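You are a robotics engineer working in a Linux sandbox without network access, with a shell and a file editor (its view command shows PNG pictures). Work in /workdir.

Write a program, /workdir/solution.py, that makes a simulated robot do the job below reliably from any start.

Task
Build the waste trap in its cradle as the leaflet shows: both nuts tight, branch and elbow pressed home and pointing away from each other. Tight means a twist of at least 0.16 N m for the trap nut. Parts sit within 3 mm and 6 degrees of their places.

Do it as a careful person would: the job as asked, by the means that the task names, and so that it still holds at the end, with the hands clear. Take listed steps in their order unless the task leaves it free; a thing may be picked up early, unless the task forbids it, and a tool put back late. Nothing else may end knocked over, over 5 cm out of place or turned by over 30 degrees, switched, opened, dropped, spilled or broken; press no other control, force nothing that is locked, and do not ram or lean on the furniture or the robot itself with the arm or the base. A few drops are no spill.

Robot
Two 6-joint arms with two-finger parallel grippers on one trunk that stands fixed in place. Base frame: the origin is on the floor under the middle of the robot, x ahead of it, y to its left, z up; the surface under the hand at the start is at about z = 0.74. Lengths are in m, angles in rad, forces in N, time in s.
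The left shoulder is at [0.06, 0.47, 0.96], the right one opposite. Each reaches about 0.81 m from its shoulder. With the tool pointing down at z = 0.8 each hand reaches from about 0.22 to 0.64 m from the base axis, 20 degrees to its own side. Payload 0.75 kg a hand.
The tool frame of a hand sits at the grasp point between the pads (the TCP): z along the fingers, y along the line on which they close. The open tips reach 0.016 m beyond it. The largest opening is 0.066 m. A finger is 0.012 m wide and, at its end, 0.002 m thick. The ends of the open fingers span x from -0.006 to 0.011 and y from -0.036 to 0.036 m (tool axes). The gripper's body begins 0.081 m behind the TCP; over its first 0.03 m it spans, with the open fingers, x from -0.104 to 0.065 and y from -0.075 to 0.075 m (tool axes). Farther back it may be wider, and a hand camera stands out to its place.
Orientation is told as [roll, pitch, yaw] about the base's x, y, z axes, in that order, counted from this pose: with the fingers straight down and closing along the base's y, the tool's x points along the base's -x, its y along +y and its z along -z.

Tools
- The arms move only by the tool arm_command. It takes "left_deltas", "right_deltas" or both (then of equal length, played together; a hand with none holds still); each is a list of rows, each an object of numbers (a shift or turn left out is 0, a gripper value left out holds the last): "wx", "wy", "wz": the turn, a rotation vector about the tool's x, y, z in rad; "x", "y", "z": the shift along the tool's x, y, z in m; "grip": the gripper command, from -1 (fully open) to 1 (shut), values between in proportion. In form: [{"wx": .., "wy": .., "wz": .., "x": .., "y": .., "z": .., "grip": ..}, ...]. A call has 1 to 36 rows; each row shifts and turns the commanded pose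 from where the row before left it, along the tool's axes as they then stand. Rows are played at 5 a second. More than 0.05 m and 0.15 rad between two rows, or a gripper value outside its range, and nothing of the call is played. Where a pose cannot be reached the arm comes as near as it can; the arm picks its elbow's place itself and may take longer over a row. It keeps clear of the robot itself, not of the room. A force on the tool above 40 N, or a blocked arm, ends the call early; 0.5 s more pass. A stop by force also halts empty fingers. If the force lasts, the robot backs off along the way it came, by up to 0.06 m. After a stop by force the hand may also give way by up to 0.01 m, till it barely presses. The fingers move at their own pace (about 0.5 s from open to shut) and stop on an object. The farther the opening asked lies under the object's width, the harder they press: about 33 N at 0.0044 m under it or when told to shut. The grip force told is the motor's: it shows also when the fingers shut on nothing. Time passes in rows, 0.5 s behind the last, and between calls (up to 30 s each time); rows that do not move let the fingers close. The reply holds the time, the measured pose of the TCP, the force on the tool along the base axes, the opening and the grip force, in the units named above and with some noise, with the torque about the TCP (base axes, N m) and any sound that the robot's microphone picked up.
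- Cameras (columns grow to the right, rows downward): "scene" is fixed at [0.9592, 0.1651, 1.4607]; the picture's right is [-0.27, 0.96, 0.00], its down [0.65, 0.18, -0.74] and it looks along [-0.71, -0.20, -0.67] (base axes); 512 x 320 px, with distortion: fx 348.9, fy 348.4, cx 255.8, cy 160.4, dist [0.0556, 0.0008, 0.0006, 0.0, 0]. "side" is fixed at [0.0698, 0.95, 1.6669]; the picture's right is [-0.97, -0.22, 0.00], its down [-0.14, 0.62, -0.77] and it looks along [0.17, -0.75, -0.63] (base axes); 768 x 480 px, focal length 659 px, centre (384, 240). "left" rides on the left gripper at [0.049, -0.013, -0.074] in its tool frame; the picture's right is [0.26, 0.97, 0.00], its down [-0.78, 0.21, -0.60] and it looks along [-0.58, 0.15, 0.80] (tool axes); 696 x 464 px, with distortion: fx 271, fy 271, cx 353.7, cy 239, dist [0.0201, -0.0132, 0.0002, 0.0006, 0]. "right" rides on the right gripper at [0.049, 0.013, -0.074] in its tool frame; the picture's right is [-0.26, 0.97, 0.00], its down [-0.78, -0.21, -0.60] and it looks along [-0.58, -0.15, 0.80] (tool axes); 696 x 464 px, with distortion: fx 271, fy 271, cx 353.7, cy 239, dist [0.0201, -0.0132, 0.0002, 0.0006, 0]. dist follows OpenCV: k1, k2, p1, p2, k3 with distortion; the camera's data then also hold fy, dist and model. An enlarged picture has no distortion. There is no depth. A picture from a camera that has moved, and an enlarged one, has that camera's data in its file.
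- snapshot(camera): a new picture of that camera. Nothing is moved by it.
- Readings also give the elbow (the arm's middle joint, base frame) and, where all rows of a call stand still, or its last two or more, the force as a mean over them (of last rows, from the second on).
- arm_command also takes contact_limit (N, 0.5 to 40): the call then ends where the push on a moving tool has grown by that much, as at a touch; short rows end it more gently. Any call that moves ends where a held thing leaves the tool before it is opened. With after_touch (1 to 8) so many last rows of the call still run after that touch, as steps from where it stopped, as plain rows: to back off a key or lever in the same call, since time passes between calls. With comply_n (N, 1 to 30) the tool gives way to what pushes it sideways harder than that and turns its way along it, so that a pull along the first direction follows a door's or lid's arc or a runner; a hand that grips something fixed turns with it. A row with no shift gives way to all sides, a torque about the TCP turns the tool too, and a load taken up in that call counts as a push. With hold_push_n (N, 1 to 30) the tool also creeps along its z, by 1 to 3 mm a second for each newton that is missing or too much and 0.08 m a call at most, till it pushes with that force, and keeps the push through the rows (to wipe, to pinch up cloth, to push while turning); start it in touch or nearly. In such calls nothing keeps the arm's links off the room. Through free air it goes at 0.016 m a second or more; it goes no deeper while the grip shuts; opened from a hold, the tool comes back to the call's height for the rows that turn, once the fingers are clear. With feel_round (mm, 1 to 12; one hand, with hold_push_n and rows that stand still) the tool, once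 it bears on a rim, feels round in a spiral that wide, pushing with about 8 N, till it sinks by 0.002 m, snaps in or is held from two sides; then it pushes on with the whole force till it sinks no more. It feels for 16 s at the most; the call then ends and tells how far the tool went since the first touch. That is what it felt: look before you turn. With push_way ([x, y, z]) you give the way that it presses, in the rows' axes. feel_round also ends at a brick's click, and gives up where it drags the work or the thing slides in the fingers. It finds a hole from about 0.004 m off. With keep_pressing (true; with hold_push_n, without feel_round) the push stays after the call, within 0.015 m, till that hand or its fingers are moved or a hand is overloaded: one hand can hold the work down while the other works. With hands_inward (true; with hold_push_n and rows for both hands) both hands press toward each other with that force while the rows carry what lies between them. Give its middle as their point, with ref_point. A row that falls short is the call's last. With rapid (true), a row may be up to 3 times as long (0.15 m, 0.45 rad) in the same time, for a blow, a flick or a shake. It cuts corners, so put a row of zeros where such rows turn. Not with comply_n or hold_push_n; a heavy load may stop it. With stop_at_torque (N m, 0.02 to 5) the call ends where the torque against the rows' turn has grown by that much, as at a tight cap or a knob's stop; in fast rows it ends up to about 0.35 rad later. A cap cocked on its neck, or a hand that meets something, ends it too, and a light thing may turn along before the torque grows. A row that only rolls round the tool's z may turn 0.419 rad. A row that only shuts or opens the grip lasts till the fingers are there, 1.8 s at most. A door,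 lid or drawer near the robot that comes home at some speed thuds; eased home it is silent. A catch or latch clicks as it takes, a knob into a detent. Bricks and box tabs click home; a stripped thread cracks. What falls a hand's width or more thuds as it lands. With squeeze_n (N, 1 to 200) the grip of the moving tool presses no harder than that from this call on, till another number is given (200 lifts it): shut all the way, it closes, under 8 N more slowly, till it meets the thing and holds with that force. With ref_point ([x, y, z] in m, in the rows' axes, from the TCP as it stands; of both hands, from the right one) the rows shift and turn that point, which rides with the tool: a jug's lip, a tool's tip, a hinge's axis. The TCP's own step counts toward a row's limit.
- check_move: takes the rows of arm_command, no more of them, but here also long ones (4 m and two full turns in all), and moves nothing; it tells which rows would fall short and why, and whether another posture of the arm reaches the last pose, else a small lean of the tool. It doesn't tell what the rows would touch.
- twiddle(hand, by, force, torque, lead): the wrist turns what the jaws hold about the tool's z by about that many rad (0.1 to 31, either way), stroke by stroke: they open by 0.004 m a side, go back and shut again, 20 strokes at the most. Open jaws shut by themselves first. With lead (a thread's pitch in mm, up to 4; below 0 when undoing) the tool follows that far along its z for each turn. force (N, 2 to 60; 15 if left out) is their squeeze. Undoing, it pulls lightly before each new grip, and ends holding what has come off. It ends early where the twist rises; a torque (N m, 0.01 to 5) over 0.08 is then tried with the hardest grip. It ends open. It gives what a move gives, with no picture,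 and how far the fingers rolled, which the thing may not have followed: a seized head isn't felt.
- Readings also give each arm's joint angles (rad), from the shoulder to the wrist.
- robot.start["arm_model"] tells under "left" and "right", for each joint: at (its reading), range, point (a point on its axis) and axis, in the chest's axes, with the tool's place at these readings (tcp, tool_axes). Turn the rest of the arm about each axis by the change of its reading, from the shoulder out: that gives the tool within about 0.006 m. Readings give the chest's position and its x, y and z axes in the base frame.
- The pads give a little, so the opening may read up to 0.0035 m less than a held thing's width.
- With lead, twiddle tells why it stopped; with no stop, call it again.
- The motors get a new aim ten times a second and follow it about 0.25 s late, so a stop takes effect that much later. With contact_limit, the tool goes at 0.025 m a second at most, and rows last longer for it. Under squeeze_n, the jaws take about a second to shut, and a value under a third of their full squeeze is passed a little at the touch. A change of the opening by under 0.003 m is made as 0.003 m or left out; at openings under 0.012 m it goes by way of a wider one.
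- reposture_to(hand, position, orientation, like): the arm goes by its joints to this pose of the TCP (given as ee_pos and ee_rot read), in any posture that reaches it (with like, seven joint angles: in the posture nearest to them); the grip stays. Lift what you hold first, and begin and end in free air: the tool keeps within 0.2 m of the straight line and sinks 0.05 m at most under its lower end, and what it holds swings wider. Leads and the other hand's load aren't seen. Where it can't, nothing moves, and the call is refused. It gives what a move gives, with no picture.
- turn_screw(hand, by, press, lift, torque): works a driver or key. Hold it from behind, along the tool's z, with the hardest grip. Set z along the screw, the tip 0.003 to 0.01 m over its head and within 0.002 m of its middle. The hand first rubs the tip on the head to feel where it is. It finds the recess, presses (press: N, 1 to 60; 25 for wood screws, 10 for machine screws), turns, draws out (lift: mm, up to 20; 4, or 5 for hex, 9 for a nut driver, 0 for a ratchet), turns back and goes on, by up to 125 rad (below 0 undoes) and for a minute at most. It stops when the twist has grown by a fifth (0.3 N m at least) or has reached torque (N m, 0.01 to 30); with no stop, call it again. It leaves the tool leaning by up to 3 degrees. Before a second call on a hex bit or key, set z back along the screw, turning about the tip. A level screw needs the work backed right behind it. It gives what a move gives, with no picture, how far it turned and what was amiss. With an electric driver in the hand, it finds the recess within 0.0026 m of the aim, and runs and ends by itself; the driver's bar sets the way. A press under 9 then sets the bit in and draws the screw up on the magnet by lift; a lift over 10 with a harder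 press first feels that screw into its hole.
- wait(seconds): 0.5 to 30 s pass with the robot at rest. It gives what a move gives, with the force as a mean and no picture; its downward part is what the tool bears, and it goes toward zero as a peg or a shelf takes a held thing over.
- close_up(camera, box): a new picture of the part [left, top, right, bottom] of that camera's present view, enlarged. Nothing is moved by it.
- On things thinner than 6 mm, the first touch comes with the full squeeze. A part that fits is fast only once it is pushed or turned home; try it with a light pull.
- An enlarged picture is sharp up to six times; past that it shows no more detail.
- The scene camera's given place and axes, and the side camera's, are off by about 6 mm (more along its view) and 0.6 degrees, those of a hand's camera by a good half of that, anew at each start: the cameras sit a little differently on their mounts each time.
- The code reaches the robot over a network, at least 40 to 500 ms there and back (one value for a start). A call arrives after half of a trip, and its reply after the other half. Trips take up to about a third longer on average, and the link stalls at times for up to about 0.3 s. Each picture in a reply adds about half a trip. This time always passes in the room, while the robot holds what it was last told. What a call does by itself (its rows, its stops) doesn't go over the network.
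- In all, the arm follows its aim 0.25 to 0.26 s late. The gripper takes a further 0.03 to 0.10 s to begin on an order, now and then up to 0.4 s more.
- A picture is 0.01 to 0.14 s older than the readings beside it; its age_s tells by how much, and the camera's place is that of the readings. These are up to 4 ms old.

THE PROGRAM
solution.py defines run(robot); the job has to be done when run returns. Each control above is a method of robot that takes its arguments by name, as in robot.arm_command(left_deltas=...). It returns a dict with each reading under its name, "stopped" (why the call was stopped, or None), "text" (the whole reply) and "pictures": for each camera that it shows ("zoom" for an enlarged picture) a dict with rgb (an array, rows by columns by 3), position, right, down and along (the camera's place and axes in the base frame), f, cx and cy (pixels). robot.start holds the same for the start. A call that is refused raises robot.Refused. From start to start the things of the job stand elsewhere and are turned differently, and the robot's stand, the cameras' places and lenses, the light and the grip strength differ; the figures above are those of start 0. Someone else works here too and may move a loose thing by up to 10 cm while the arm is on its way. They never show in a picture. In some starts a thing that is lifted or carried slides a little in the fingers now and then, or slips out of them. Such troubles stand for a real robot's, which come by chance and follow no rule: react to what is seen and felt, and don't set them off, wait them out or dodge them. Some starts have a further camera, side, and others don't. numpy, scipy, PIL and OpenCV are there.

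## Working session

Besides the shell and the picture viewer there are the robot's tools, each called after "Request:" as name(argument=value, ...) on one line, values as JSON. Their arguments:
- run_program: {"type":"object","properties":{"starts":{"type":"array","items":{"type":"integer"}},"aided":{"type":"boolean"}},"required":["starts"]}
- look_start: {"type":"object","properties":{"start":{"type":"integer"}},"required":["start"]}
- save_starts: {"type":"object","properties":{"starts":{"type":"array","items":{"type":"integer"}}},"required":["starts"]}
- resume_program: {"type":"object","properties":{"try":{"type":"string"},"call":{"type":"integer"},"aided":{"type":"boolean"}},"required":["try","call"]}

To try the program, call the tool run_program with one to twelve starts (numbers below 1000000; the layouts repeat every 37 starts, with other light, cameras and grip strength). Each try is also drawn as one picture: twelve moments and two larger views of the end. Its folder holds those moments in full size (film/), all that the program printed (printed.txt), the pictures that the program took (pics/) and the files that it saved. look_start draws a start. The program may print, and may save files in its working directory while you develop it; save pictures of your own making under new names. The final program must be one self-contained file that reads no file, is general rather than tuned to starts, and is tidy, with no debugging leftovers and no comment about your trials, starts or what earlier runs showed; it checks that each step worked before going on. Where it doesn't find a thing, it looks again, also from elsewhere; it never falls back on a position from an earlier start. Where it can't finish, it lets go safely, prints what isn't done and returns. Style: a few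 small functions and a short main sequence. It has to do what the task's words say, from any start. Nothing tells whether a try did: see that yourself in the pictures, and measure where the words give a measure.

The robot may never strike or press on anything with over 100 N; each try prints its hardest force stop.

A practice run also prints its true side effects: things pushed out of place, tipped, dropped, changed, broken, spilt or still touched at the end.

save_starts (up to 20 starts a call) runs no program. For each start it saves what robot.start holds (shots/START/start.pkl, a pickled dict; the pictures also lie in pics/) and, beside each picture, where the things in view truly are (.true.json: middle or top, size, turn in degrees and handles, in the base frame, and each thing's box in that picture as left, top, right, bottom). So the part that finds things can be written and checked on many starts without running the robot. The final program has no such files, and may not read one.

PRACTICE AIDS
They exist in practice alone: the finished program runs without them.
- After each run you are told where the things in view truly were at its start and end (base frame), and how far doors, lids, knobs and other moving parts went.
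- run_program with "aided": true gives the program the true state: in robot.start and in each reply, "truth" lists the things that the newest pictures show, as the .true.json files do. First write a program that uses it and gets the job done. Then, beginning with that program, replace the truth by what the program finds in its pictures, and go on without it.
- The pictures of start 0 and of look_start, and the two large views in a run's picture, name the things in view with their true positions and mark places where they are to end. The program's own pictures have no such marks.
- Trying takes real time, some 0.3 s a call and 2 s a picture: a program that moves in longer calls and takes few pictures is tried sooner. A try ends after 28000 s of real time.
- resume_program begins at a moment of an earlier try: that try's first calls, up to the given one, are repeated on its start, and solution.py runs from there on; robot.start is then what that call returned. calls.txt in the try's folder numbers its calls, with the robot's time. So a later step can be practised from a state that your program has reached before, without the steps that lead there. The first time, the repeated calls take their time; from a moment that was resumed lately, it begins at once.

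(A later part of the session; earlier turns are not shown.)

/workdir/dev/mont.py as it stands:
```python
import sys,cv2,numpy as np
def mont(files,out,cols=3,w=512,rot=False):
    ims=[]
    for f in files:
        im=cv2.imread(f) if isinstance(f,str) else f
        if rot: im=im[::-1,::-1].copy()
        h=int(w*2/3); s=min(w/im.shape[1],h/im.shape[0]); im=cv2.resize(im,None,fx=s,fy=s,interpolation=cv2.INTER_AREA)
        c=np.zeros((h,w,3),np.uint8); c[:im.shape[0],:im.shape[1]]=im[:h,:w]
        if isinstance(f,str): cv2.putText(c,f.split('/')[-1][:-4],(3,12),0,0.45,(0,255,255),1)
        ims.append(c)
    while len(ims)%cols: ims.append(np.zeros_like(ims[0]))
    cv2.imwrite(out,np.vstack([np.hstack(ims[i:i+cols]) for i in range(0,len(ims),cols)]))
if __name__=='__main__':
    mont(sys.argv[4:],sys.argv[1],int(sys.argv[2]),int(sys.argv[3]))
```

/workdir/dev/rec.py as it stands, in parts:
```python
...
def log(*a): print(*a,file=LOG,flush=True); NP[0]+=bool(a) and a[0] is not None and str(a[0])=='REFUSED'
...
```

```bash
cd /workdir; sed -n 500,690p runs/046_start133/log.txt | grep -v "   # " | cut -c1-110 | awk '/^  load/{l=$2" "$5" "$6" "$7" "$8" "$9" "$10" "$11" "$12; next} /^  base/{b=$0; next} /^lower/{print $0" |"b" | "l; next} {print}' | cut -c1-190
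```

```text
plan nut right cost 1.0 pitch -0 lean 0 [ 0.  0. 15.] 1
relook nut True 0.81 [-2.    3.78 -0.91] [ 234.66 -285.06  773.35]
plan nut right cost 1.1 pitch -0 lean 0 [ 0.  0. 15.] 1
plan nut right cost 1.1 pitch -0 lean 0 [ 0.  0. 15.] 1
relook nut True 0.78 [ 1.15  1.38 -1.19] [ 235.8  -283.68  772.16]
relook nut True 0.82 [0.78 0.17 0.12] [ 236.59 -283.51  772.28]
relook nut True 0.85 [-0.35 -0.19 -0.64] [ 236.23 -283.7   771.64]
  miss [-1.14  1.85 -1.06]
shut t 725.5 tcp [ 236.23 -280.24  781.61] lead [ -1.   0. -10.  10.  -1.  -6.] F [-4.8, -6.8, 2.6] M [0.12, -
DRAW IN [21.96  0.02  0.  ] 12 [32.88 33.38 33.88 34.38 34.88 35.38 35.88 36.38 36.88 37.38 37.87 37.88]
FREE 5.140396847891682
carry 0 0.1525092224478311 1 lean 1 yaw -0
FOLLOW 0.57 [-4.19  5.14  4.87] [-0.41 -0.06 -0.  ]
lower [ 3.73 -5.3  22.79] [ -1.  -7.  11.  -1. -11.   4.] tip 0.0 |  base 0.59 [0.28 0.2  0.68] [ 0.02 -0.  ] | 0.85 [0.53 0.04 0.02] [2.24 1.61]   
lower [ 3.94 -2.64 20.71] [  8.  -4.   6.   7. -13.   6.] tip 0.0 |  base 0.66 [-1.    0.11  0.16] [-0.01 -0.01] | 0.86 [ 0.94 0.05 -0.12] [2.23 2.49]  
lower [ 3.29 -0.79 18.99] [  9.   3.   5.   3. -11.   6.] tip 0.0 |  base 0.74 [-1.63  0.6   0.25] [-0.02  0.01] | 0.83 [ 1.26 0.02 -0.6 ] [3.69 3.17] 
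lower [ 1.59  1.58 17.16] [  9.  -2.  10.  -3. -15.   9.] tip 0.0 |  base 0.74 [-0.84  0.02  0.73] [-0.   -0.02] | 0.83 [ 0.75 -0.02 -0.26] [2.53 2.02]  
lower [-1.33  2.27  9.54] [  1. -15.   4.   0. -10.  -1.] tip 0.0 |  base 0.71 [-1.43 -1.61 -0.7 ] [-0.17 -0.13] | 0.88 [0.06 0.01 0.02] [0.17 0.09]   
lower [-1.62  2.    7.32] [ -6. -15.   9.   0. -15.  -1.] tip 0.0 |  base 0.74 [-1.66 -1.82 -1.16] [-0.2  -0.13] | 0.87 [-0.01 0.04 0.01] [ 0.15 -0.1 ] 
lower [-1.26  2.29  6.96] [ -9.  -4.  12.  -4. -16.   0.] tip 0.0 |  base 0.75 [-1.04 -2.03 -0.66] [-0.18 -0.15] | 0.87 [ 0.07 -0. -0. ] [ 0.08 -0.3
lower [-0.96  2.55  6.63] [-11.   5.   9.  -8.  -6.  -5.] tip 0.0 |  base 0.70 [-0.44 -1.82 -0.23] [-0.17 -0.17] | 0.88 [ 0.14 0.01 -0.04] [-0.02 -0.44]  
lower [-1.    2.52  6.66] [-15.  12.   8. -13.   1.  -4.] tip 0.0 |  base 0.74 [-0.64 -1.81 -0.91] [-0.17 -0.19] | 0.86 [ 0.12 -0.03 -0.09] [ 0.02 -0.32] 
lower [-1.12  2.32  6.79] [-17.  17.  14. -17.  -7.  -2.] tip 0.0 |  base 0.77 [ 0.16 -1.98 -0.64] [-0.15 -0.22] | 0.87 [ 0.05 -0. -0.03] [-0.07 -0.44]  
lower [-1.1   2.46  6.7 ] [-21.  24.  13. -20.  -1.  -4.] tip 0.0 |  base 0.68 [-0.06 -2.2  -1.29] [-0.16 -0.24] | 0.86 [ 0.15 0.04 -0.15] [ 0.02 -0.34] 
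lower [-0.9   2.62  6.52] [-25.  30.  17. -22.  -3.  -6.] tip 0.0 |  base 0.66 [ 0.07 -2.23 -0.79] [-0.16 -0.25] | 0.85 [ 0.01 -0.06 -0.03] [-0.11 -0.32]  
lower [-0.99  2.47  6.61] [-29.  35.  22. -23.  -5. -10.] tip 0.0 |  base 0.68 [ 0.09 -1.97 -0.46] [-0.16 -0.25] | 0.83 [ 0.21 -0.08 -0.26] [-0.11 -0.2 ] 
lower [-0.86  2.48  6.56] [-33.  44.  17. -22.   8. -15.] tip 0.0 |  base 0.66 [ 0.49 -2.51 -0.58] [-0.14 -0.29] | 0.85 [ 0.13 -0.02 -0.18] [-0.09 -0.23]  
lower [-0.61  2.61  6.54] [-36.  49.  18. -19.   5. -20.] tip 0.0 |  base 0.63 [ 1.54 -2.75 -0.57] [-0.12 -0.35] | 0.84 [ 0.15 0. -0.32] [ 0.16 -0.06] 
STOP stopped in row 2 (right hand): the force on the tool passed its limit at 42 N (the readings are from afte
lower [-0.77  2.51  6.77] [ -1. -12.  -4.   0.  -2.  -3.] tip 0.0 |  base 0.68 [ 1.05 -1.65 -0.38] [-0.12 -0.35] | 0.85 [ 0.15 -0.03 -0.25] [0.48 0.01]  
lower [-1.04  2.31  6.82] [ -4.  -8.   6.  -9. -13.   4.] tip 0.0 |  base 0.69 [ 1.15 -1.47 -0.22] [-0.12 -0.37] | 0.83 [-0.03 0. 0.03] [ 0.22 -0.37]  
lower [-1.17  2.33  6.74] [ -9.  -1.   6. -11.  -8.  -1.] tip 0.0 |  base 0.65 [ 1.05 -1.   -0.26] [-0.13 -0.38] | 0.83 [ 0.09 -0.01 -0.06] [-0.15 -0.49]  
lower [-1.31  2.21  6.9 ] [-15.   7.   5.  -7.  -1.  -6.] tip 0.0 |  base 0.67 [ 0.83 -0.43 -0.22] [-0.14 -0.39] | 0.83 [ 0.1 -0.03 -0.08] [-0.49 -0.45]  
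lower [-0.69  2.19  6.96] [-16.  11.  11.  -6.  -6.  -7.] tip 0.0 |  base 0.67 [ 1.53 -0.75 -0.47] [-0.12 -0.41] | 0.81 [ 0.09 0.01 -0.03] [ 0. -0.55] 
lower [-1.08  2.01  6.98] [-18.  18.  11. -17.  -4.   3.] tip 0.0 |  base 0.62 [ 1.7  -0.84 -0.66] [-0.12 -0.44] | 0.83 [ 0.12 -0.03 -0.1 ] [ 0.08 -0.55]
lower [-0.79  2.13  6.9 ] [-21.  23.  15. -26.  -2.   5.] tip 0.0 |  base 0.67 [ 1.76 -0.31 -0.73] [-0.12 -0.45] | 0.81 [ 0.13 -0. -0.17] [ 0.09 -0.49] 
lower [-0.73  2.14  7.02] [-26.  28.  20. -15.  -5. -12.] tip 0.0 |  base 0.69 [ 2.14 -0.1  -0.49] [-0.11 -0.43] | 0.84 [ 0.09 0.01 -0.11] [-0.11 -0.39]  
lower [-0.41  2.29  6.89] [-28.  33.  21. -11.   0. -20.] tip 0.0 |  base 0.74 [ 2.86 -0.79 -0.74] [-0.11 -0.42] | 0.85 [ 0.12 -0.01 -0.3 ] [ 0.07 -0.16]
lower [-0.46  2.28  6.92] [-32.  37.  27.  -9.  -5. -25.] tip 0.0 |  base 0.76 [ 2.99 -0.66 -0.84] [-0.11 -0.41] | 0.85 [ 0.1 0. -0.17] [ 0.07 -0.12] 
lower [-0.46  2.32  6.93] [-36.  42.  29. -13.   1. -20.] tip 0.0 |  base 0.71 [ 2.96 -0.26 -0.84] [-0.11 -0.41] | 0.84 [ 0.09 -0.02 -0.34] [ 0.03 -0.05] 
lower [-0.57  2.19  6.98] [-36.  46.  29. -26.   8.  -8.] tip 0.0 |  base 0.83 [ 3.35 -0.33 -1.08] [-0.1  -0.41] | 0.85 [ 0.04 -0.1 -0.76] [-0.07 0.04]  
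lower [-0.88  2.02  7.04] [-40.  49.  28.  -9.   7.  -5.] tip 0.0 |  base 0.83 [ 3.07 -0.28 -1.6 ] [-0.09 -0.41] | 0.83 [-0.12 -0.01 -1.24] [0.1 0.14]   
lower [-0.39  1.73  6.68] [-41.  49.  33.  -8.   0.  -9.] tip 0.0 |  base 0.00 [ 3.07 -0.28 -1.6 ] [-0.09 -0.41] | 0.83 [-0.43 -0.04 -1.53] [0.01 0.13]   
lower [-0.48  2.03  6.65] [-44.  51.  31.  -6.  12. -10.] tip 0.0 |  base 0.00 [ 3.07 -0.28 -1.6 ] [-0.09 -0.41] | 0.86 [-0.23 0. -0.97] [-0.02 0.06]   
STOP stopped in row 2 (right hand): the force on the tool passed its limit at 44 N (the readings are from afte
lower [-1.28  2.28  7.78] [ -1. -12.  -4.   7.  -4.  -4.] tip 0.0 |  base 0.00 [ 3.07 -0.28 -1.6 ] [-0.09 -0.41] | 0.86 [-0.19 -0.06 -0.63] [0.11 0.7 ]  
lower [-1.02  3.81  7.97] [ -8. -12.   7. -19.  -7.  21.] tip 0.0 |  base 0.00 [ 3.07 -0.28 -1.6 ] [-0.09 -0.41] | 0.87 [ 0.07 -0.01 0.01] [-0.84 -1.14]  
lower [-1.64  1.78  7.5 ] [-14.  -8.   8.  17.   3. -20.] tip 0.0 |  base 0.00 [ 3.07 -0.28 -1.6 ] [-0.09 -0.41] | 0.87 [0. 0. 0.] [-0.84 -0.98]   
lower [-1.53  0.95  7.64] [-15.  -6.   9. -31.   3.  28.] tip 0.0 |  base 0.00 [ 3.07 -0.28 -1.6 ] [-0.09 -0.41] | 0.87 [ 0.01 0.01 -0.01] [-0.98 -1.31]  
lower [-0.55 -0.83  8.21] [-17.  -3.   8.  14.   9. -20.] tip 0.0 |  base 0.00 [ 3.07 -0.28 -1.6 ] [-0.09 -0.41] | 0.87 [-0.02 0.03 -0.01] [-1.36 -1.15]   
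lower [-1.85 -2.24  7.24] [-19.   1.   7.  79.   5. -86.] tip 0.2 |  base 0.00 [ 3.07 -0.28 -1.6 ] [-0.09 -0.41] | 0.87 [ 0.01 -0.01 -0.02] [-2.32 -2.2 ] 
lower [-1.88 -2.94  8.03] [-10.   2. -10. -25.  14.  27.] tip 0.0 |  base 0.00 [ 3.07 -0.28 -1.6 ] [-0.09 -0.41] | 0.88 [-0.04 0.01 0.01] [-0.63 -1.4 ]  
lower [-1.05 -1.24  8.36] [  1.  -1.   0. -40.  -5.  38.] tip 0.0 |  base 0.00 [ 3.07 -0.28 -1.6 ] [-0.09 -0.41] | 0.88 [-0.01 -0.01 0.03] [-1.58 -1.71]   
lower [-2.22 -1.13  7.76] [ -2.  -1.  -6. -16.   4.  22.] tip 0.0 |  base 0.00 [ 3.07 -0.28 -1.6 ] [-0.09 -0.41] | 0.89 [ 0.01 -0.01 -0.02] [-1.62 -0.97]  
lower [-2.64 -0.77  7.79] [ -7.  -1.  -5.  32.   3. -26.] tip 0.0 |  base 0.00 [ 3.07 -0.28 -1.6 ] [-0.09 -0.41] | 0.86 [ 0.03 -0.01 -0.02] [-1.46 -1.13]  
TROUBLE nut it does not find its seat
carry 1 24.47134936823386 1 lean 43 yaw -60
put down t 807.5 tcp [370.45  90.88 779.67] lead [ 3. -3. -6. -9.  2. 13.] F [-4.1, -20.6, 7.9] M [0.16, 0.06,
1.0074520418680288
clear [ -0.92  -7.36 -19.43]
clear [ -1.57  -6.58 -17.92]
FOLLOW 0.74 [ 0.36 -2.43 -0.17] [-0.19  0.02  0.39]
```

```bash
cd /workdir; d=runs/046_start133; sed -n 500,690p $d/log.txt | grep "   # " | awk '{printf "%s_%s ",$2,$3}'; echo; ls $d/film; python3 dev/mont.py /tmp/m.png 3 460 $(ls $d/v44[0-9]_*.jpg | tail -3) $d/v455_*.jpg $d/v456_*.jpg $d/v47[0-1]_*.jpg $d/v49[0-1]_*.jpg $d/v50[4-5]_*.jpg $d/v51[6-7]_*.jpg 2>&1 | tail -1
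```

```text
430_relook 433_relook 435_relook 437_relook 441_sight 445_follow 446_sight 448_sight 450_sight 452_sight 454_sight 456_sight 458_sight 460_sight 462_sight 464_sight 466_sight 468_sight 470_sight 472_sight 474_sight 477_sight 479_sight 481_sight 483_sight 485_sight 487_sight 489_sight 491_sight 493_sight 495_sight 497_sight 499_sight 501_sight 503_sight 505_sight 508_sight 510_sight 512_sight 514_sight 516_sight 518_sight 520_sight 522_sight 524_sight 526_sight 532_sight 
00_0s.png
01_37s.png
02_73s.png
03_143s.png
04_261s.png
05_359s.png
06_446s.png
07_615s.png
08_842s.png
09_1045s.png
10_1221s.png
11_1387s.png
AttributeError: 'NoneType' object has no attribute 'shape'
```

```bash
cd /workdir; d=runs/046_start133; python3 dev/mont.py /tmp/m.png 3 460 $d/v445_*.jpg $d/v446_*.jpg $d/v452_*.jpg $d/v460_*.jpg $d/v474_*.jpg $d/v501_*.jpg $d/v503_*.jpg $d/v520_*.jpg $d/film/08_842s.png
```

```text
(no output)
```

View /tmp/m.png

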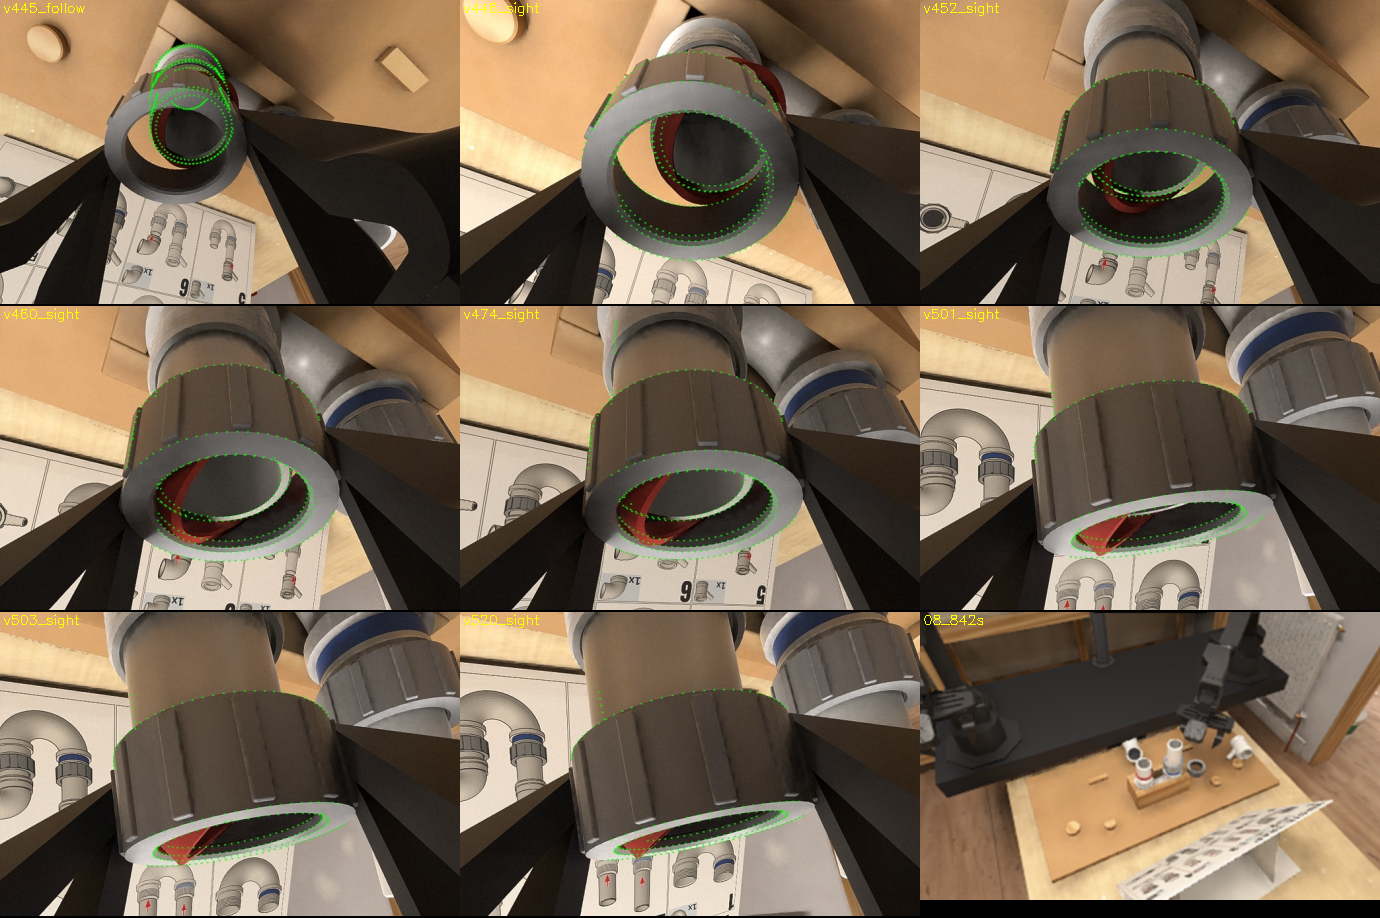

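```bash
cd /workdir; d=runs/046_start133; awk '/== state 206/{p=1} /== state 263/{print; exit} p' $d/log.txt | grep -E "lower|SEAT|FOLLOW|seat|clear|down|poke" | cut -c1-150; f=$(ls $d/v2[56][0-9]_seat.jpg); echo $f; python3 dev/mont.py /tmp/m.png 3 460 $(ls $d/v25[0-9]_sight.jpg | tail -2) $(ls $d/v2[56][0-9]_follow.jpg) $f $d/film/07_615s.png; grep -h "^SEAT washer" runs/04[456]_*/log.txt | awk '{print $3}' | sort -n | tr '\n' ' '
```

```text
FOLLOW 0.87 [-2.46  2.23 -0.1 ] [-0.13  0.37  0.  ]
lower [ 0.78 -1.57 22.98] [ -4.  -2. -20.  -2.   9.  -4.] tip 0.0
lower [-1.29 -0.2   3.64] [  2. -14.  14.  -4. -12.   5.] tip 0.0
lower [-0.74  0.48  1.26] [  2. -24.  11.  -5. -10.   6.] tip 0.0
lower [-0.57  0.46 -1.8 ] [  1. -24.   8.  -5.  -8.   7.] tip 1.3
lower [-0.64 -0.26 -4.86] [ -2. -24.   3.   1.  -4.   2.] tip 2.1
lower [-0.86 -3.55 -6.65] [ -1. -24. -18.  -2.  10.  -3.] tip 1.9
lower [ 2.11 -2.66  4.58] [  8. -24. -13.  -2.   4.   0.] tip 0.0
lower [-0.52  1.11  2.53] [ -1. -24.   2.   1.  -5.   2.] tip 0.0
lower [2.01 1.16 2.71] [  4. -24.  -2.  -5.   3.   6.] tip 0.0
lower [0.72 0.56 3.12] [  5. -24.  -0.  -5.   5.   5.] tip 0.0
lower [-0.42  0.31 -0.98] [  3. -24.   2.  -4.  -4.   6.] tip 0.1
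lower [ 0.24  1.13 -2.22] [  2. -24.   5.  -3.  -6.   7.] tip 0.1
down t 406.1 tcp [375.97 -99.72 927.76] lead [  2. -24.   5.  -3.  -6.   7.] F [6.1, 8.9, 4.0] M [-0.27, 0.26, -0.06] gap 0.0019 32.9 
clear [ 0.66 -0.44 -3.51]
FOLLOW 0.75 [-0.73 -0.08  0.19] [-0.27 -0.17 -0.32]
SEAT washer 0.34 [2.28 1.79] short 34.7 [-7.71 21.81] yaw 6.6
   # 255 seat
FOLLOW 0.75 [0.53 0.08 0.42] [ 0.06 -0.24 -0.49]
SEAT washer 0.27 [0.42 0.93] short 30.4 [-11.73  18.52] yaw 8.1
   # 259 seat
FOLLOW 0.78 [-1.3   0.33  0.02] [-0.4   0.03 -0.35]
SEAT washer 0.56 [6.94 1.81] short 0.8 [7.68 2.1 ] yaw 7.9
   # 263 seat
runs/046_start133/v255_seat.jpg runs/046_start133/v259_seat.jpg runs/046_start133/v263_seat.jpg
0.00 0.00 0.00 0.00 0.00 0.00 0.00 0.00 0.00 0.00 0.00 0.00 0.00 0.00 0.00 0.00 0.00 0.00 0.00 0.00 0.00 0.00 0.00 0.00 0.00 0.00 0.00 0.00 0.00 0.00 0.00 0.00 0.00 0.00 0.00 0.01 0.01 0.01 0.01 0.01 0.02 0.02 0.04 0.06 0.06 0.27 0.34 0.56 0.79 0.81 0.82 0.83 0.83 0.84 0.85 0.85 0.86 0.86 0.86 0.87 0.88 0.88 0.88 0.88 0.88 0.88 0.88 0.88 0.88 0.89 0.89 0.89 0.89 0.89 0.89 0.89 0.89 0.89 0.89 0.89 0.90 0.90 0.90 0.90 0.90 0.90 0.90 0.90 0.90 0.90 0.90 0.90 0.90 0.90 0.90 0.90 0.90 0.91 0.91 0.91 0.91 0.91 0.91 0.91 0.91 0.91 0.91 0.91 0.91 0.91 0.91 0.92 0.92 0.92 0.92 0.92 0.92 0.92 0.92 0.92 0.92 0.93 0.93 0.93 0.93 0.93 0.94 0.94 0.94 0.96 ls: cannot access 'runs/046_start133/v25[0-9]_sight.jpg': No such file or directory
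```

View /tmp/m.png

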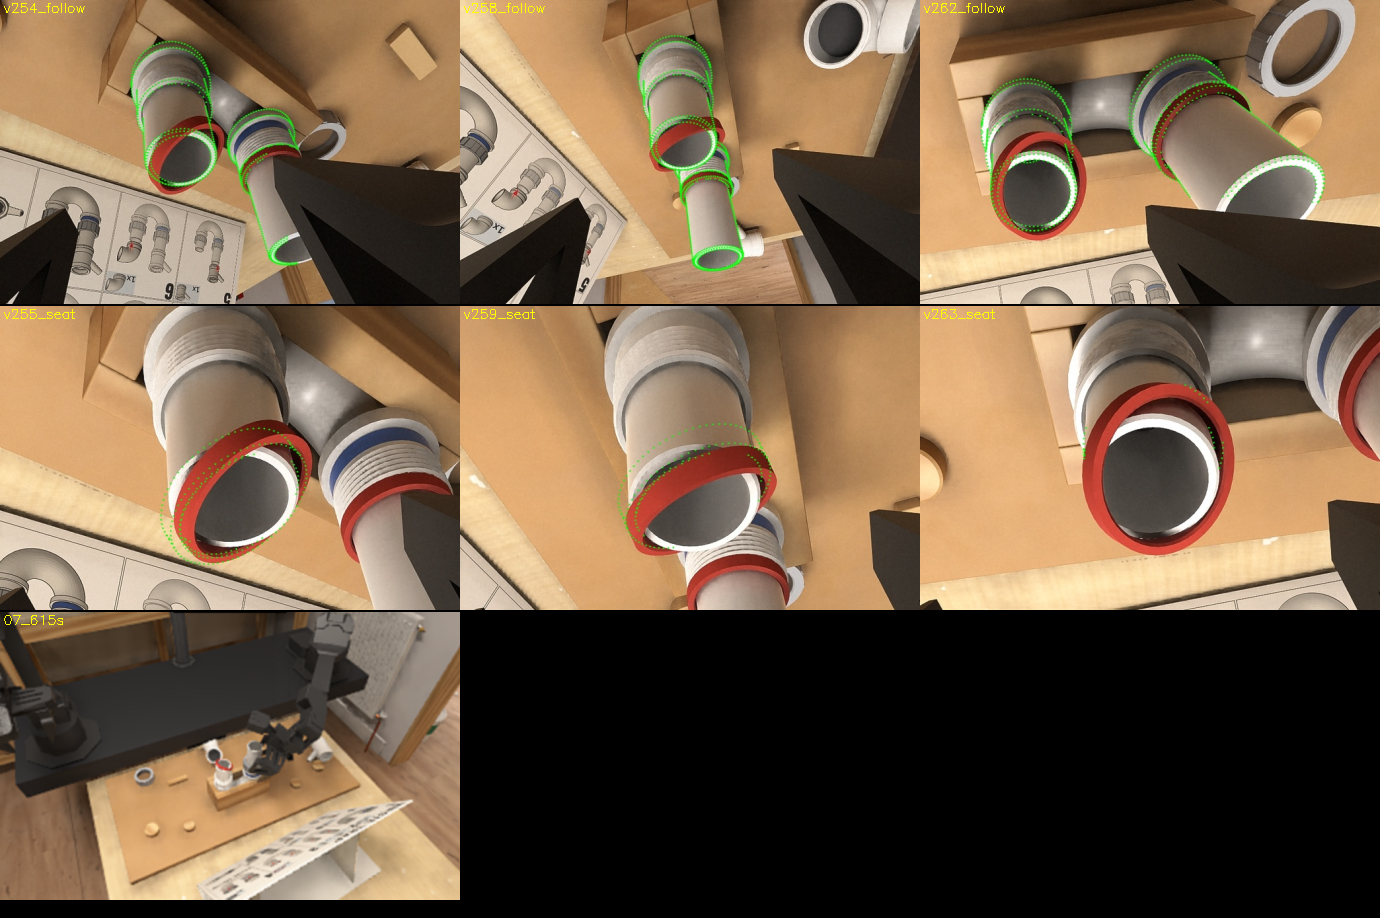

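```bash
cd /workdir; cat > dev/low.sh <<'E'
#!/bin/bash
# low.sh RUN K : K-th lowering episode, compact
awk -v k=$2 '/^carry/{n++} n==k' runs/$1/log.txt | awk '/^down|^TROUBLE/{print; exit} /^carry|^FOLLOW|^STOP/{print} /^  load/{l=$2; s=$0; sub(/.*\] \[/,"[",s); next} /^  base/{b=$2; next} /^   #/{c=$2} /^lower/{sub(/^lower /,""); print c" "$0" |b "b" |l "l" "s}' | sed 's/  */ /g' | cut -c1-130
E
chmod +x dev/low.sh; dev/low.sh 046_start127 6; echo; dev/low.sh 046_start144 5
```

```text
carry 0 0.12387927109685758 1 lean 15 yaw 45
FOLLOW 0.72 [-0.7 0.38 0.62] [ 0.04 -0.41 -0.13]
453 [-0.1 -0.68 22.64] [ -1. -9. 10. 3. -14. 0.] tip 0.0 |b 0.74 |l 0.85 [0.54 0.41]
455 [ 0.12 -1.49 0.42] [ 2. -9. -8. -3. 2. 1.] tip 0.2 |b 0.95 |l 0.85 [0.51 0.74]
457 [-0.7 -1.23 1.34] [ 2. -27. -12. -4. -2. 4.] tip 0.0 |b 0.94 |l 0.85 [0.73 0.77]
459 [-0.17 -0.57 2.13] [ 3. -27. -15. -4. -3. 6.] tip 0.0 |b 0.95 |l 0.85 [0.77 0.77]
461 [0.38 1.05 0.71] [ 2. -25. 6. -4. -11. 8.] tip 0.5 |b 0.94 |l 0.84 [0.39 0.35]
463 [0.27 1.01 0.01] [ 2. -20. 8. -7. -11. 8.] tip 2.7 |b 0.97 |l 0.83 [1.99 1.25]
465 [ 0.31 0.82 -1.25] [ 1. -18. 13. -1. -16. 5.] tip 6.1 |b 0.94 |l 0.85 [3.9 3.63]
467 [ 0.01 0.76 -1.41] [ -0. -11. 10. -4. -17. 7.] tip 7.9 |b 0.95 |l 0.86 [4.73 4.34]
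469 [ 0.54 0.48 -0.7 ] [ 1. -11. -17. -4. 7. -2.] tip 7.8 |b 0.87 |l 0.86 [4.14 4.87]
471 [1.11 0.54 2.75] [ 1. -11. -14. 1. 3. 2.] tip 0.0 |b 0.92 |l 0.87 [3.6 5.1]
473 [0.86 0.73 3.11] [ -0. -13. -4. 4. -4. 2.] tip 0.0 |b 0.91 |l 0.86 [3.62 5.02]
475 [2.03 1.4 2.77] [ 2. -13. -1. -0. 1. 4.] tip 0.0 |b 0.92 |l 0.88 [3.37 4.35]
477 [0.45 1.01 2.36] [ 1. -13. 1. -1. -0. 6.] tip 0.0 |b 0.92 |l 0.86 [3.39 4.5 ]
479 [0.59 0.11 1.53] [ 1. -13. -1. -0. -1. 4.] tip 0.0 |b 0.88 |l 0.85 [3.51 4.46]
481 [ 0.45 1.46 -0.7 ] [ 1. -14. 14. -5. -14. 10.] tip 0.0 |b 0.89 |l 0.86 [3.07 3.79]
483 [ 0.36 1.38 -1.45] [ 0. -11. 16. -7. -16. 15.] tip 2.5 |b 0.88 |l 0.86 [5.11 4.42]
485 [ 0.27 1.35 -1.48] [-2. -2. 9. -0. -6. 7.] tip 4.8 |b 0.89 |l 0.83 [5.2 4.57]
487 [ 0.19 1.34 -1.55] [-0. 1. 10. -6. -8. 16.] tip 6.5 |b 0.85 |l 0.82 [5.19 4.78]
489 [ 0.43 1.56 -0.88] [ 1. -6. -0. -9. -5. 9.] tip 6.5 |b 0.90 |l 0.83 [3.75 5.15]
491 [2.63 1.7 1.23] [ 1. -11. -6. -4. 3. 0.] tip 0.0 |b 0.84 |l 0.85 [2.91 4.92]
493 [1.01 0.51 1.49] [ 3. -11. -5. -7. 2. 9.] tip 0.0 |b 0.88 |l 0.86 [2.86 4.78]
495 [0.39 0.06 2.08] [ 4. -13. -0. -9. -7. 6.] tip 0.0 |b 0.86 |l 0.86 [2.68 4.22]
497 [ 2.38 1.82 -0.07] [ 1. -13. 12. 1. -11. 9.] tip 2.2 |b 0.84 |l 0.83 [3.24 3.43]
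499 [1.07 1.33 0.32] [ 1. -13. 4. 4. 12. -3.] tip 2.3 |b 0.83 |l 0.84 [1.88 3.4 ]
501 [-1.3 -0.49 -0.04] [ 2. -13. -12. -6. 1. 4.] tip 2.4 |b 0.91 |l 0.83 [2.19 3.9 ]
503 [ 0.13 -0.92 1.6 ] [ 2. -13. -13. -6. -2. 3.] tip 0.0 |b 0.89 |l 0.85 [1.46 2.82]
505 [ 1.8 1.12 -0.98] [ 1. -14. 6. -11. -6. 10.] tip 0.1 |b 0.75 |l 0.82 [0.69 1.06]
507 [-0.75 -0.9 -0.23] [ -1. -14. -21. 1. 7. -4.] tip 0.1 |b 0.93 |l 0.81 [0.37 1.86]
509 [-1.55 0.84 2.98] [ -3. -14. -19. -1. 3. 5.] tip 0.0 |b 0.89 |l 0.86 [0.62 1.21]
511 [-0.18 0.83 3.25] [ -3. -14. -5. -2. 1. -4.] tip 0.0 |b 0.90 |l 0.86 [0.28 0.3 ]
513 [-0.14 -0.16 -3.74] [ -4. -14. -2. -4. -4. 2.] tip 0.0 |b 0.93 |l 0.82 [ 0.08 -0.01]
down t 1252.4 tcp [447.8 -44.44 890.86] lead [ -4. 3. 6. 1. -12. 10.] F [0.4, 3.2, 11.6] M [-0.47, 0.39, -0.26] gap 0.0542 32.6 

carry 0 0.3193629337355725 1 lean 37 yaw 60
FOLLOW 0.86 [-0.13 -0.38 0.67] [-0.27 0.32 0.22]
296 [-0.1 0.91 17.58] [ 5. -9. 6. -2. -13. 4.] tip 0.0 |b 0.88 |l 0.89 [ 0.7 -0.66]
298 [-2.88 -0.86 0.15] [-1. -4. -8. -2. 5. -1.] tip 0.1 |b 0.74 |l 0.91 [ 0.02 -0.25]
300 [-3.51 -0.35 0.63] [ 5. -20. -13. -9. 3. 5.] tip 0.0 |b 0.83 |l 0.90 [ 0.14 -0.34]
302 [0.08 0.59 2.26] [ 4. -20. -11. -5. -4. 1.] tip 0.0 |b 0.91 |l 0.90 [-0.02 0.08]
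304 [ 0.66 -0.33 0.1 ] [ 3. -20. 7. -0. -10. 0.] tip 0.7 |b 0.88 |l 0.91 [-0.25 0.31]
306 [ 0.6 -0.31 -0.42] [ 1. -18. 12. 1. -12. -1.] tip 2.4 |b 0.89 |l 0.91 [ 0.48 -0.76]
308 [ 0.48 -0.55 -0.89] [ 3. -16. 15. -5. -12. 4.] tip 4.4 |b 0.91 |l 0.91 [ 1.52 -1.98]
310 [ 0.27 -0.43 -1.32] [ 2. -7. 5. -6. 3. 1.] tip 6.2 |b 0.88 |l 0.93 [ 1.91 -2.53]
312 [-0.13 -0.14 -1.7 ] [ 2. -7. -19. -4. 12. 3.] tip 6.4 |b 0.82 |l 0.92 [ 2.71 -2.71]
314 [-0. 0.02 -0.04] [ 2. -7. -22. 1. 13. 2.] tip 6.3 |b 0.89 |l 0.92 [ 2.87 -2.71]
316 [ 1.84 -0.08 2.55] [ -1. -9. -13. -3. 4. 1.] tip 0.0 |b 0.91 |l 0.92 [ 2.55 -3.02]
318 [ 1.06 -1.15 2.53] [ -2. -11. -11. 1. 2. 3.] tip 0.0 |b 0.88 |l 0.93 [ 3.05 -2.74]
320 [ 1.99 -0.49 2.31] [ -3. -11. -10. -2. 6. 4.] tip 0.0 |b 0.88 |l 0.92 [ 2.74 -3.03]
322 [0.26 0.02 1.35] [ -2. -11. -6. 2. -3. -3.] tip 0.0 |b 0.91 |l 0.92 [ 3.13 -3.45]
324 [ 1.36 -1.68 -1.84] [ -2. -13. 6. -3. -10. 4.] tip 0.1 |b 0.55 |l 0.92 [ 2.64 -2.54]
326 [ 1.48 -1.69 -0.33] [-2. -9. 5. 1. 1. 4.] tip 0.1 |b 0.88 |l 0.91 [ 2.24 -2.2 ]
328 [-1.27 -0.57 -0.51] [ 2. -9. -9. -9. -4. 8.] tip 0.3 |b 0.90 |l 0.93 [ 3.03 -3.76]
330 [-1.41 -1.27 -0.27] [ 2. -9. -11. -6. -6. 6.] tip 0.2 |b 0.92 |l 0.92 [ 3.14 -3.34]
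332 [ 1.1 -0.9 1.99] [ 2. -11. -10. -1. -5. 3.] tip 0.0 |b 0.91 |l 0.94 [ 3.13 -3.09]
334 [ 1.15 -0.92 1.86] [ 2. -11. -10. -0. 6. 4.] tip 0.0 |b 0.88 |l 0.92 [ 3.09 -3.06]
336 [-0.3 0.62 -0.04] [ 1. -11. -11. -1. -3. 2.] tip 0.0 |b 0.90 |l 0.93 [ 3.42 -3.8 ]
338 [ 0.19 -1.06 -1.16] [ 1. -13. 7. -3. -18. -1.] tip 0.1 |b 0.90 |l 0.92 [ 2.88 -3.11]
340 [ 0.99 -1.5 -0.58] [ 0. -9. 13. -6. -12. 4.] tip 0.1 |b 0.88 |l 0.93 [ 2.07 -2.13]
342 [ 0.57 -0.68 -0.01] [ 2. -9. -12. -8. -1. 5.] tip 0.2 |b 0.91 |l 0.92 [ 2.93 -3.15]
344 [ 0.85 -1.33 -0.91] [ 4. -9. 8. -13. -11. 13.] tip 0.3 |b 0.88 |l 0.92 [ 2.6 -2.69]
346 [ 0.71 -1.19 -1.06] [ 4. -2. 3. -13. 2. 14.] tip 1.6 |b 0.89 |l 0.92 [ 2.63 -2.94]
348 [ 0.67 -1.04 -1.94] [ 2. 1. 1. -2. 3. -0.] tip 4.6 |b 0.83 |l 0.94 [ 4.14 -4.92]
350 [ 2.36 -1.56 -1.97] [-0. 5. 8. -2. -5. -2.] tip 5.7 |b 0.68 |l 0.86 [ 4.5 -4.81]
352 [-0.3 -0.14 -3.01] [ 2. 5. -17. -7. 5. 2.] tip 5.7 |b 0.84 |l 0.93 [ 5.53 -5.51]
354 [ 0.46 -0.93 -2.6 ] [ 2. 0. -15. -4. 3. 7.] tip 5.8 |b 0.85 |l 0.93 [ 5.77 -4.93]
356 [ 1.82 -2.1 -2.88] [ 2. -6. -17. -5. 5. -1.] tip 5.8 |b 0.68 |l 0.92 [ 5.2 -5.27]
358 [ 1.92 -3.31 3.06] [ 3. -7. -11. -6. 4. 6.] tip 0.0 |b 0.88 |l 0.91 [ 5.49 -4.71]
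360 [ 1.63 -1.35 1.77] [ 2. -9. -4. 1. 3. -4.] tip 0.0 |b 0.84 |l 0.91 [ 5.19 -4.24]
362 [ 1.26 -2.3 4.18] [ 4. -9. 6. -14. -3. 12.] tip 0.0 |b 0.89 |l 0.89 [ 4.32 -3.44]
364 [ 1.05 -0.56 0.93] [ 4. -11. 4. -12. -6. 9.] tip 0.0 |b 0.86 |l 0.91 [ 3.56 -2.54]
366 [-0.61 -0.81 -0.04] [ 5. -11. -2. -14. 4. 14.] tip 0.1 |b 0.88 |l 0.90 [ 3.05 -1.85]
368 [-0.14 0.35 -3.27] [ 5. -11. 5. -13. -8. 13.] tip 0.3 |b 0.88 |l 0.87 [ 1.6 -0.84]
370 [ 0.39 0.26 -4.91] [ 2. -13. 7. -8. -11. 8.] tip 0.2 |b 0.90 |l 0.91 [ 0.58 -0.08]
down t 688.1 tcp [498.62 -0.37 888.95] lead [ -7. 9. 11. -18. -19. 20.] F [-3.9, 8.2, 14.1] M [0.2, 0.49, -0.5] gap 0.0544 30.0 
```

```bash
cd /workdir; cat > dev/lowstat3.py <<'E'
import glob,re,sys,collections,numpy as np
num=r'-?\d+\.?\d*(?:e-?\d+)?'
R=collections.defaultdict(list); N=collections.defaultdict(list)
for f in sorted(glob.glob('/workdir/runs/04[456]_*/log.txt')):
    ep=[];name=None
    for l in open(f):
        if l.startswith('plan'): name=l.split()[1]
        if l.startswith('carry'): ep=[]
        if l.startswith('  load'): tilt=np.hypot(*map(float,re.findall(num,l)[-2:]))
        if l.startswith('lower'):
            v=list(map(float,re.findall(num,l))); ep.append((np.hypot(v[0],v[1]),v[2],v[-1],tilt))
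        if l.startswith('down') or l.startswith('TROUBLE') and ep:
            ok=l.startswith('down'); N[name].append(len(ep))
            # contact sequences: runs of height<0.5
            seq=[]
            for i,e in enumerate(ep):
                if e[1]<.5: seq.append(e)
                if seq and (e[1]>=.5 or i==len(ep)-1):
                    good=ok and i==len(ep)-1
                    R[name].append((good,max(s[2] for s in seq[:-1]) if len(seq)>1 else 0,len(seq),seq[0][3]))
                    seq=[]
            ep=[]
for k,v in R.items():
    v=np.array(v); print(k,'episodes',len(N[k]),'mean n %.1f'%np.mean(N[k]),'>15:',sum(np.array(N[k])>15))
    for lo,hi in((0,1),(1,2),(2,4),(4,99)):
        s=v[(v[:,1]>=lo)&(v[:,1]<hi)]; print('   tip',lo,hi,'n',len(s),'ok',int(s[:,0].sum()),end=' |')
        s=v[(v[:,3]>=lo)&(v[:,3]<hi)]; print('   tilt at first touch n',len(s),'ok',int(s[:,0].sum()))
E
python3 dev/lowstat3.py; dev/low.sh 046_start142 3
```

```text
long episodes 35 mean n 4.9 >15: 0
   tip 0 1 n 38 ok 35 |   tilt at first touch n 36 ok 33
   tip 1 2 n 0 ok 0 |   tilt at first touch n 2 ok 2
   tip 2 4 n 0 ok 0 |   tilt at first touch n 0 ok 0
   tip 4 99 n 0 ok 0 |   tilt at first touch n 0 ok 0
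short episodes 34 mean n 6.9 >15: 2
   tip 0 1 n 47 ok 33 |   tilt at first touch n 40 ok 30
   tip 1 2 n 0 ok 0 |   tilt at first touch n 6 ok 2
   tip 2 4 n 1 ok 0 |   tilt at first touch n 2 ok 1
   tip 4 99 n 1 ok 1 |   tilt at first touch n 1 ok 1
washer episodes 67 mean n 8.8 >15: 7
   tip 0 1 n 86 ok 61 |   tilt at first touch n 79 ok 52
   tip 1 2 n 7 ok 3 |   tilt at first touch n 20 ok 9
   tip 2 4 n 25 ok 1 |   tilt at first touch n 17 ok 4
   tip 4 99 n 0 ok 0 |   tilt at first touch n 2 ok 0
nut episodes 66 mean n 8.2 >15: 8
   tip 0 1 n 72 ok 58 |   tilt at first touch n 66 ok 52
   tip 1 2 n 0 ok 0 |   tilt at first touch n 11 ok 7
   tip 2 4 n 4 ok 1 |   tilt at first touch n 6 ok 3
   tip 4 99 n 16 ok 5 |   tilt at first touch n 9 ok 2
branch episodes 31 mean n 4.6 >15: 0
   tip 0 1 n 34 ok 30 |   tilt at first touch n 32 ok 28
   tip 1 2 n 1 ok 1 |   tilt at first touch n 3 ok 3
   tip 2 4 n 0 ok 0 |   tilt at first touch n 0 ok 0
   tip 4 99 n 0 ok 0 |   tilt at first touch n 0 ok 0
elbow episodes 32 mean n 8.3 >15: 4
   tip 0 1 n 42 ok 30 |   tilt at first touch n 26 ok 21
   tip 1 2 n 0 ok 0 |   tilt at first touch n 13 ok 5
   tip 2 4 n 0 ok 0 |   tilt at first touch n 4 ok 4
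   tip 4 99 n 1 ok 0 |   tilt at first touch n 0 ok 0
carry 0 0.0 1 lean 6 yaw -0
FOLLOW 0.77 [-0.66 0.29 -0.17] [ 0.05 -0.26 0. ]
222 [ 0.72 -0.74 22.53] [ 2. -5. -17. -0. 7. -5.] tip 0.0 |b 0.81 |l 0.94 [ 0.22 -0.01]
224 [-0.76 1.64 -0.89] [ -3. -38. -11. 4. 9. 1.] tip 0.4 |b 0.87 |l 0.94 [ 0.03 -0.14]
226 [-1.4 0.83 2.02] [ -3. -20. -14. 2. 5. -2.] tip 0.0 |b 0.86 |l 0.93 [ 0.22 -0.08]
228 [-0.87 0.24 2.87] [ -3. -20. -14. 4. -3. -2.] tip 0.0 |b 0.81 |l 0.93 [ 0.34 -0.12]
230 [ 1.7 -2.28 2.03] [ -1. -20. 7. 2. -6. 3.] tip 0.2 |b 0.84 |l 0.94 [-0.45 0.3 ]
232 [ 0.22 -0.7 1.69] [ 1. -20. -13. 0. 8. 5.] tip 0.0 |b 0.88 |l 0.94 [-0.09 -0.1 ]
234 [ 0.13 -0.58 -1.41] [ 3. -20. -8. -2. 3. 6.] tip 0.0 |b 0.87 |l 0.94 [-0.12 -0.07]
236 [ 0.18 -0.43 -1.64] [ 4. -18. -4. -4. -0. 8.] tip 1.2 |b 0.85 |l 0.94 [-1.02 -0.83]
238 [ 0.09 -0.19 -2.15] [ 3. -18. 0. -2. -4. 6.] tip 2.6 |b 0.85 |l 0.94 [-1.11 -0.7 ]
240 [-0.37 0.62 -2.17] [ 1. -18. -24. -0. 14. 3.] tip 2.7 |b 0.88 |l 0.94 [ 0.09 -0.07]
242 [-0.09 0.69 3.19] [ 1. -18. -23. 1. 12. 3.] tip 0.0 |b 0.79 |l 0.94 [0.25 0.16]
244 [ 2.37 -0.18 2.74] [ -4. -18. 7. -0. -8. 1.] tip 0.2 |b 0.78 |l 0.94 [-0.24 0.26]
246 [0.4 0.59 2.59] [ -5. -18. 6. 0. 3. -2.] tip 0.0 |b 0.78 |l 0.94 [ 0.13 -0.02]
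248 [ 0.28 -0.13 2.16] [ -5. -18. 22. 1. -13. -3.] tip 0.1 |b 0.88 |l 0.94 [0.17 0.06]
250 [-0.57 0.3 -2.68] [ -6. -20. 18. 4. -12. -4.] tip 2.7 |b 0.90 |l 0.94 [-2.51 -0.45]
252 [ 1.26 -0.5 6.81] [ -1. -20. 4. -2. -6. 2.] tip 0.0 |b 0.78 |l 0.92 [-1.4 1.27]
254 [ 1.34 -0.66 4.19] [ -2. -20. 10. -1. -7. -2.] tip 0.0 |b 0.82 |l 0.93 [-1.18 1.22]
256 [ 0.85 -0.15 3.17] [ -4. -20. 12. 5. -5. -3.] tip 0.0 |b 0.84 |l 0.93 [-0.68 1.09]
258 [-0.26 1.73 -1.5 ] [ -5. -20. 12. 5. -10. -4.] tip 1.5 |b 0.85 |l 0.94 [-2.11 1.09]
260 [-0.03 0.41 -4.21] [ -0. -13. 0. -2. 0. -2.] tip 3.7 |b 0.93 |l 0.94 [-1.68 4.82]
262 [-0.46 2.58 1.36] [ -4. -14. -11. 3. 2. -6.] tip 0.0 |b 0.78 |l 0.94 [-2.52 2.88]
264 [-0.78 -0.33 4.35] [ -5. -14. -6. 4. -5. -1.] tip 0.0 |b 0.84 |l 0.95 [-2.71 2.73]
266 [ 0.25 -1.15 0.41] [ -1. -14. 1. -0. -6. 4.] tip 0.1 |b 0.85 |l 0.94 [-3.33 2.61]
268 [-0.57 0.02 -1.91] [ 2. -14. -1. 1. -3. 3.] tip 1.7 |b 0.90 |l 0.94 [-3.61 1.4 ]
270 [-0.64 0.27 -2.66] [ 2. -13. 0. -3. -3. 5.] tip 3.6 |b 0.91 |l 0.92 [-4.6 1.43]
272 [-0.88 0.06 1.85] [ 3. -13. -8. -2. -1. 1.] tip 0.0 |b 0.80 |l 0.94 [0.1 2.88]
274 [ 2.17 -0.46 2.45] [ -2. -14. 8. 1. -10. -3.] tip 0.3 |b 0.83 |l 0.94 [-1.46 1.55]
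276 [-0.17 0.28 1.8 ] [ -5. -14. 6. 2. 5. -4.] tip 0.0 |b 0.85 |l 0.94 [-1.13 1.14]
278 [-1.51 0.7 -1.29] [ -4. -14. 7. 4. -8. -1.] tip 0.2 |b 0.87 |l 0.94 [-1.05 0.8 ]
280 [-0.21 -0.34 -1.61] [ 1. -14. 13. -1. -12. 2.] tip 0.4 |b 0.88 |l 0.94 [-1.51 0.96]
282 [-0.34 0.04 -4.27] [ 5. -14. 10. -6. -8. 6.] tip 0.3 |b 0.89 |l 0.93 [-1.42 1.03]
down t 447.8 tcp [428.02 145.69 955.31] lead [ 5. -14. 10. -6. -8. 6.] F [7.7, -8.7, 11.0] M [0.16, 0.2, 0.06] gap 0.0029 33.4 
```

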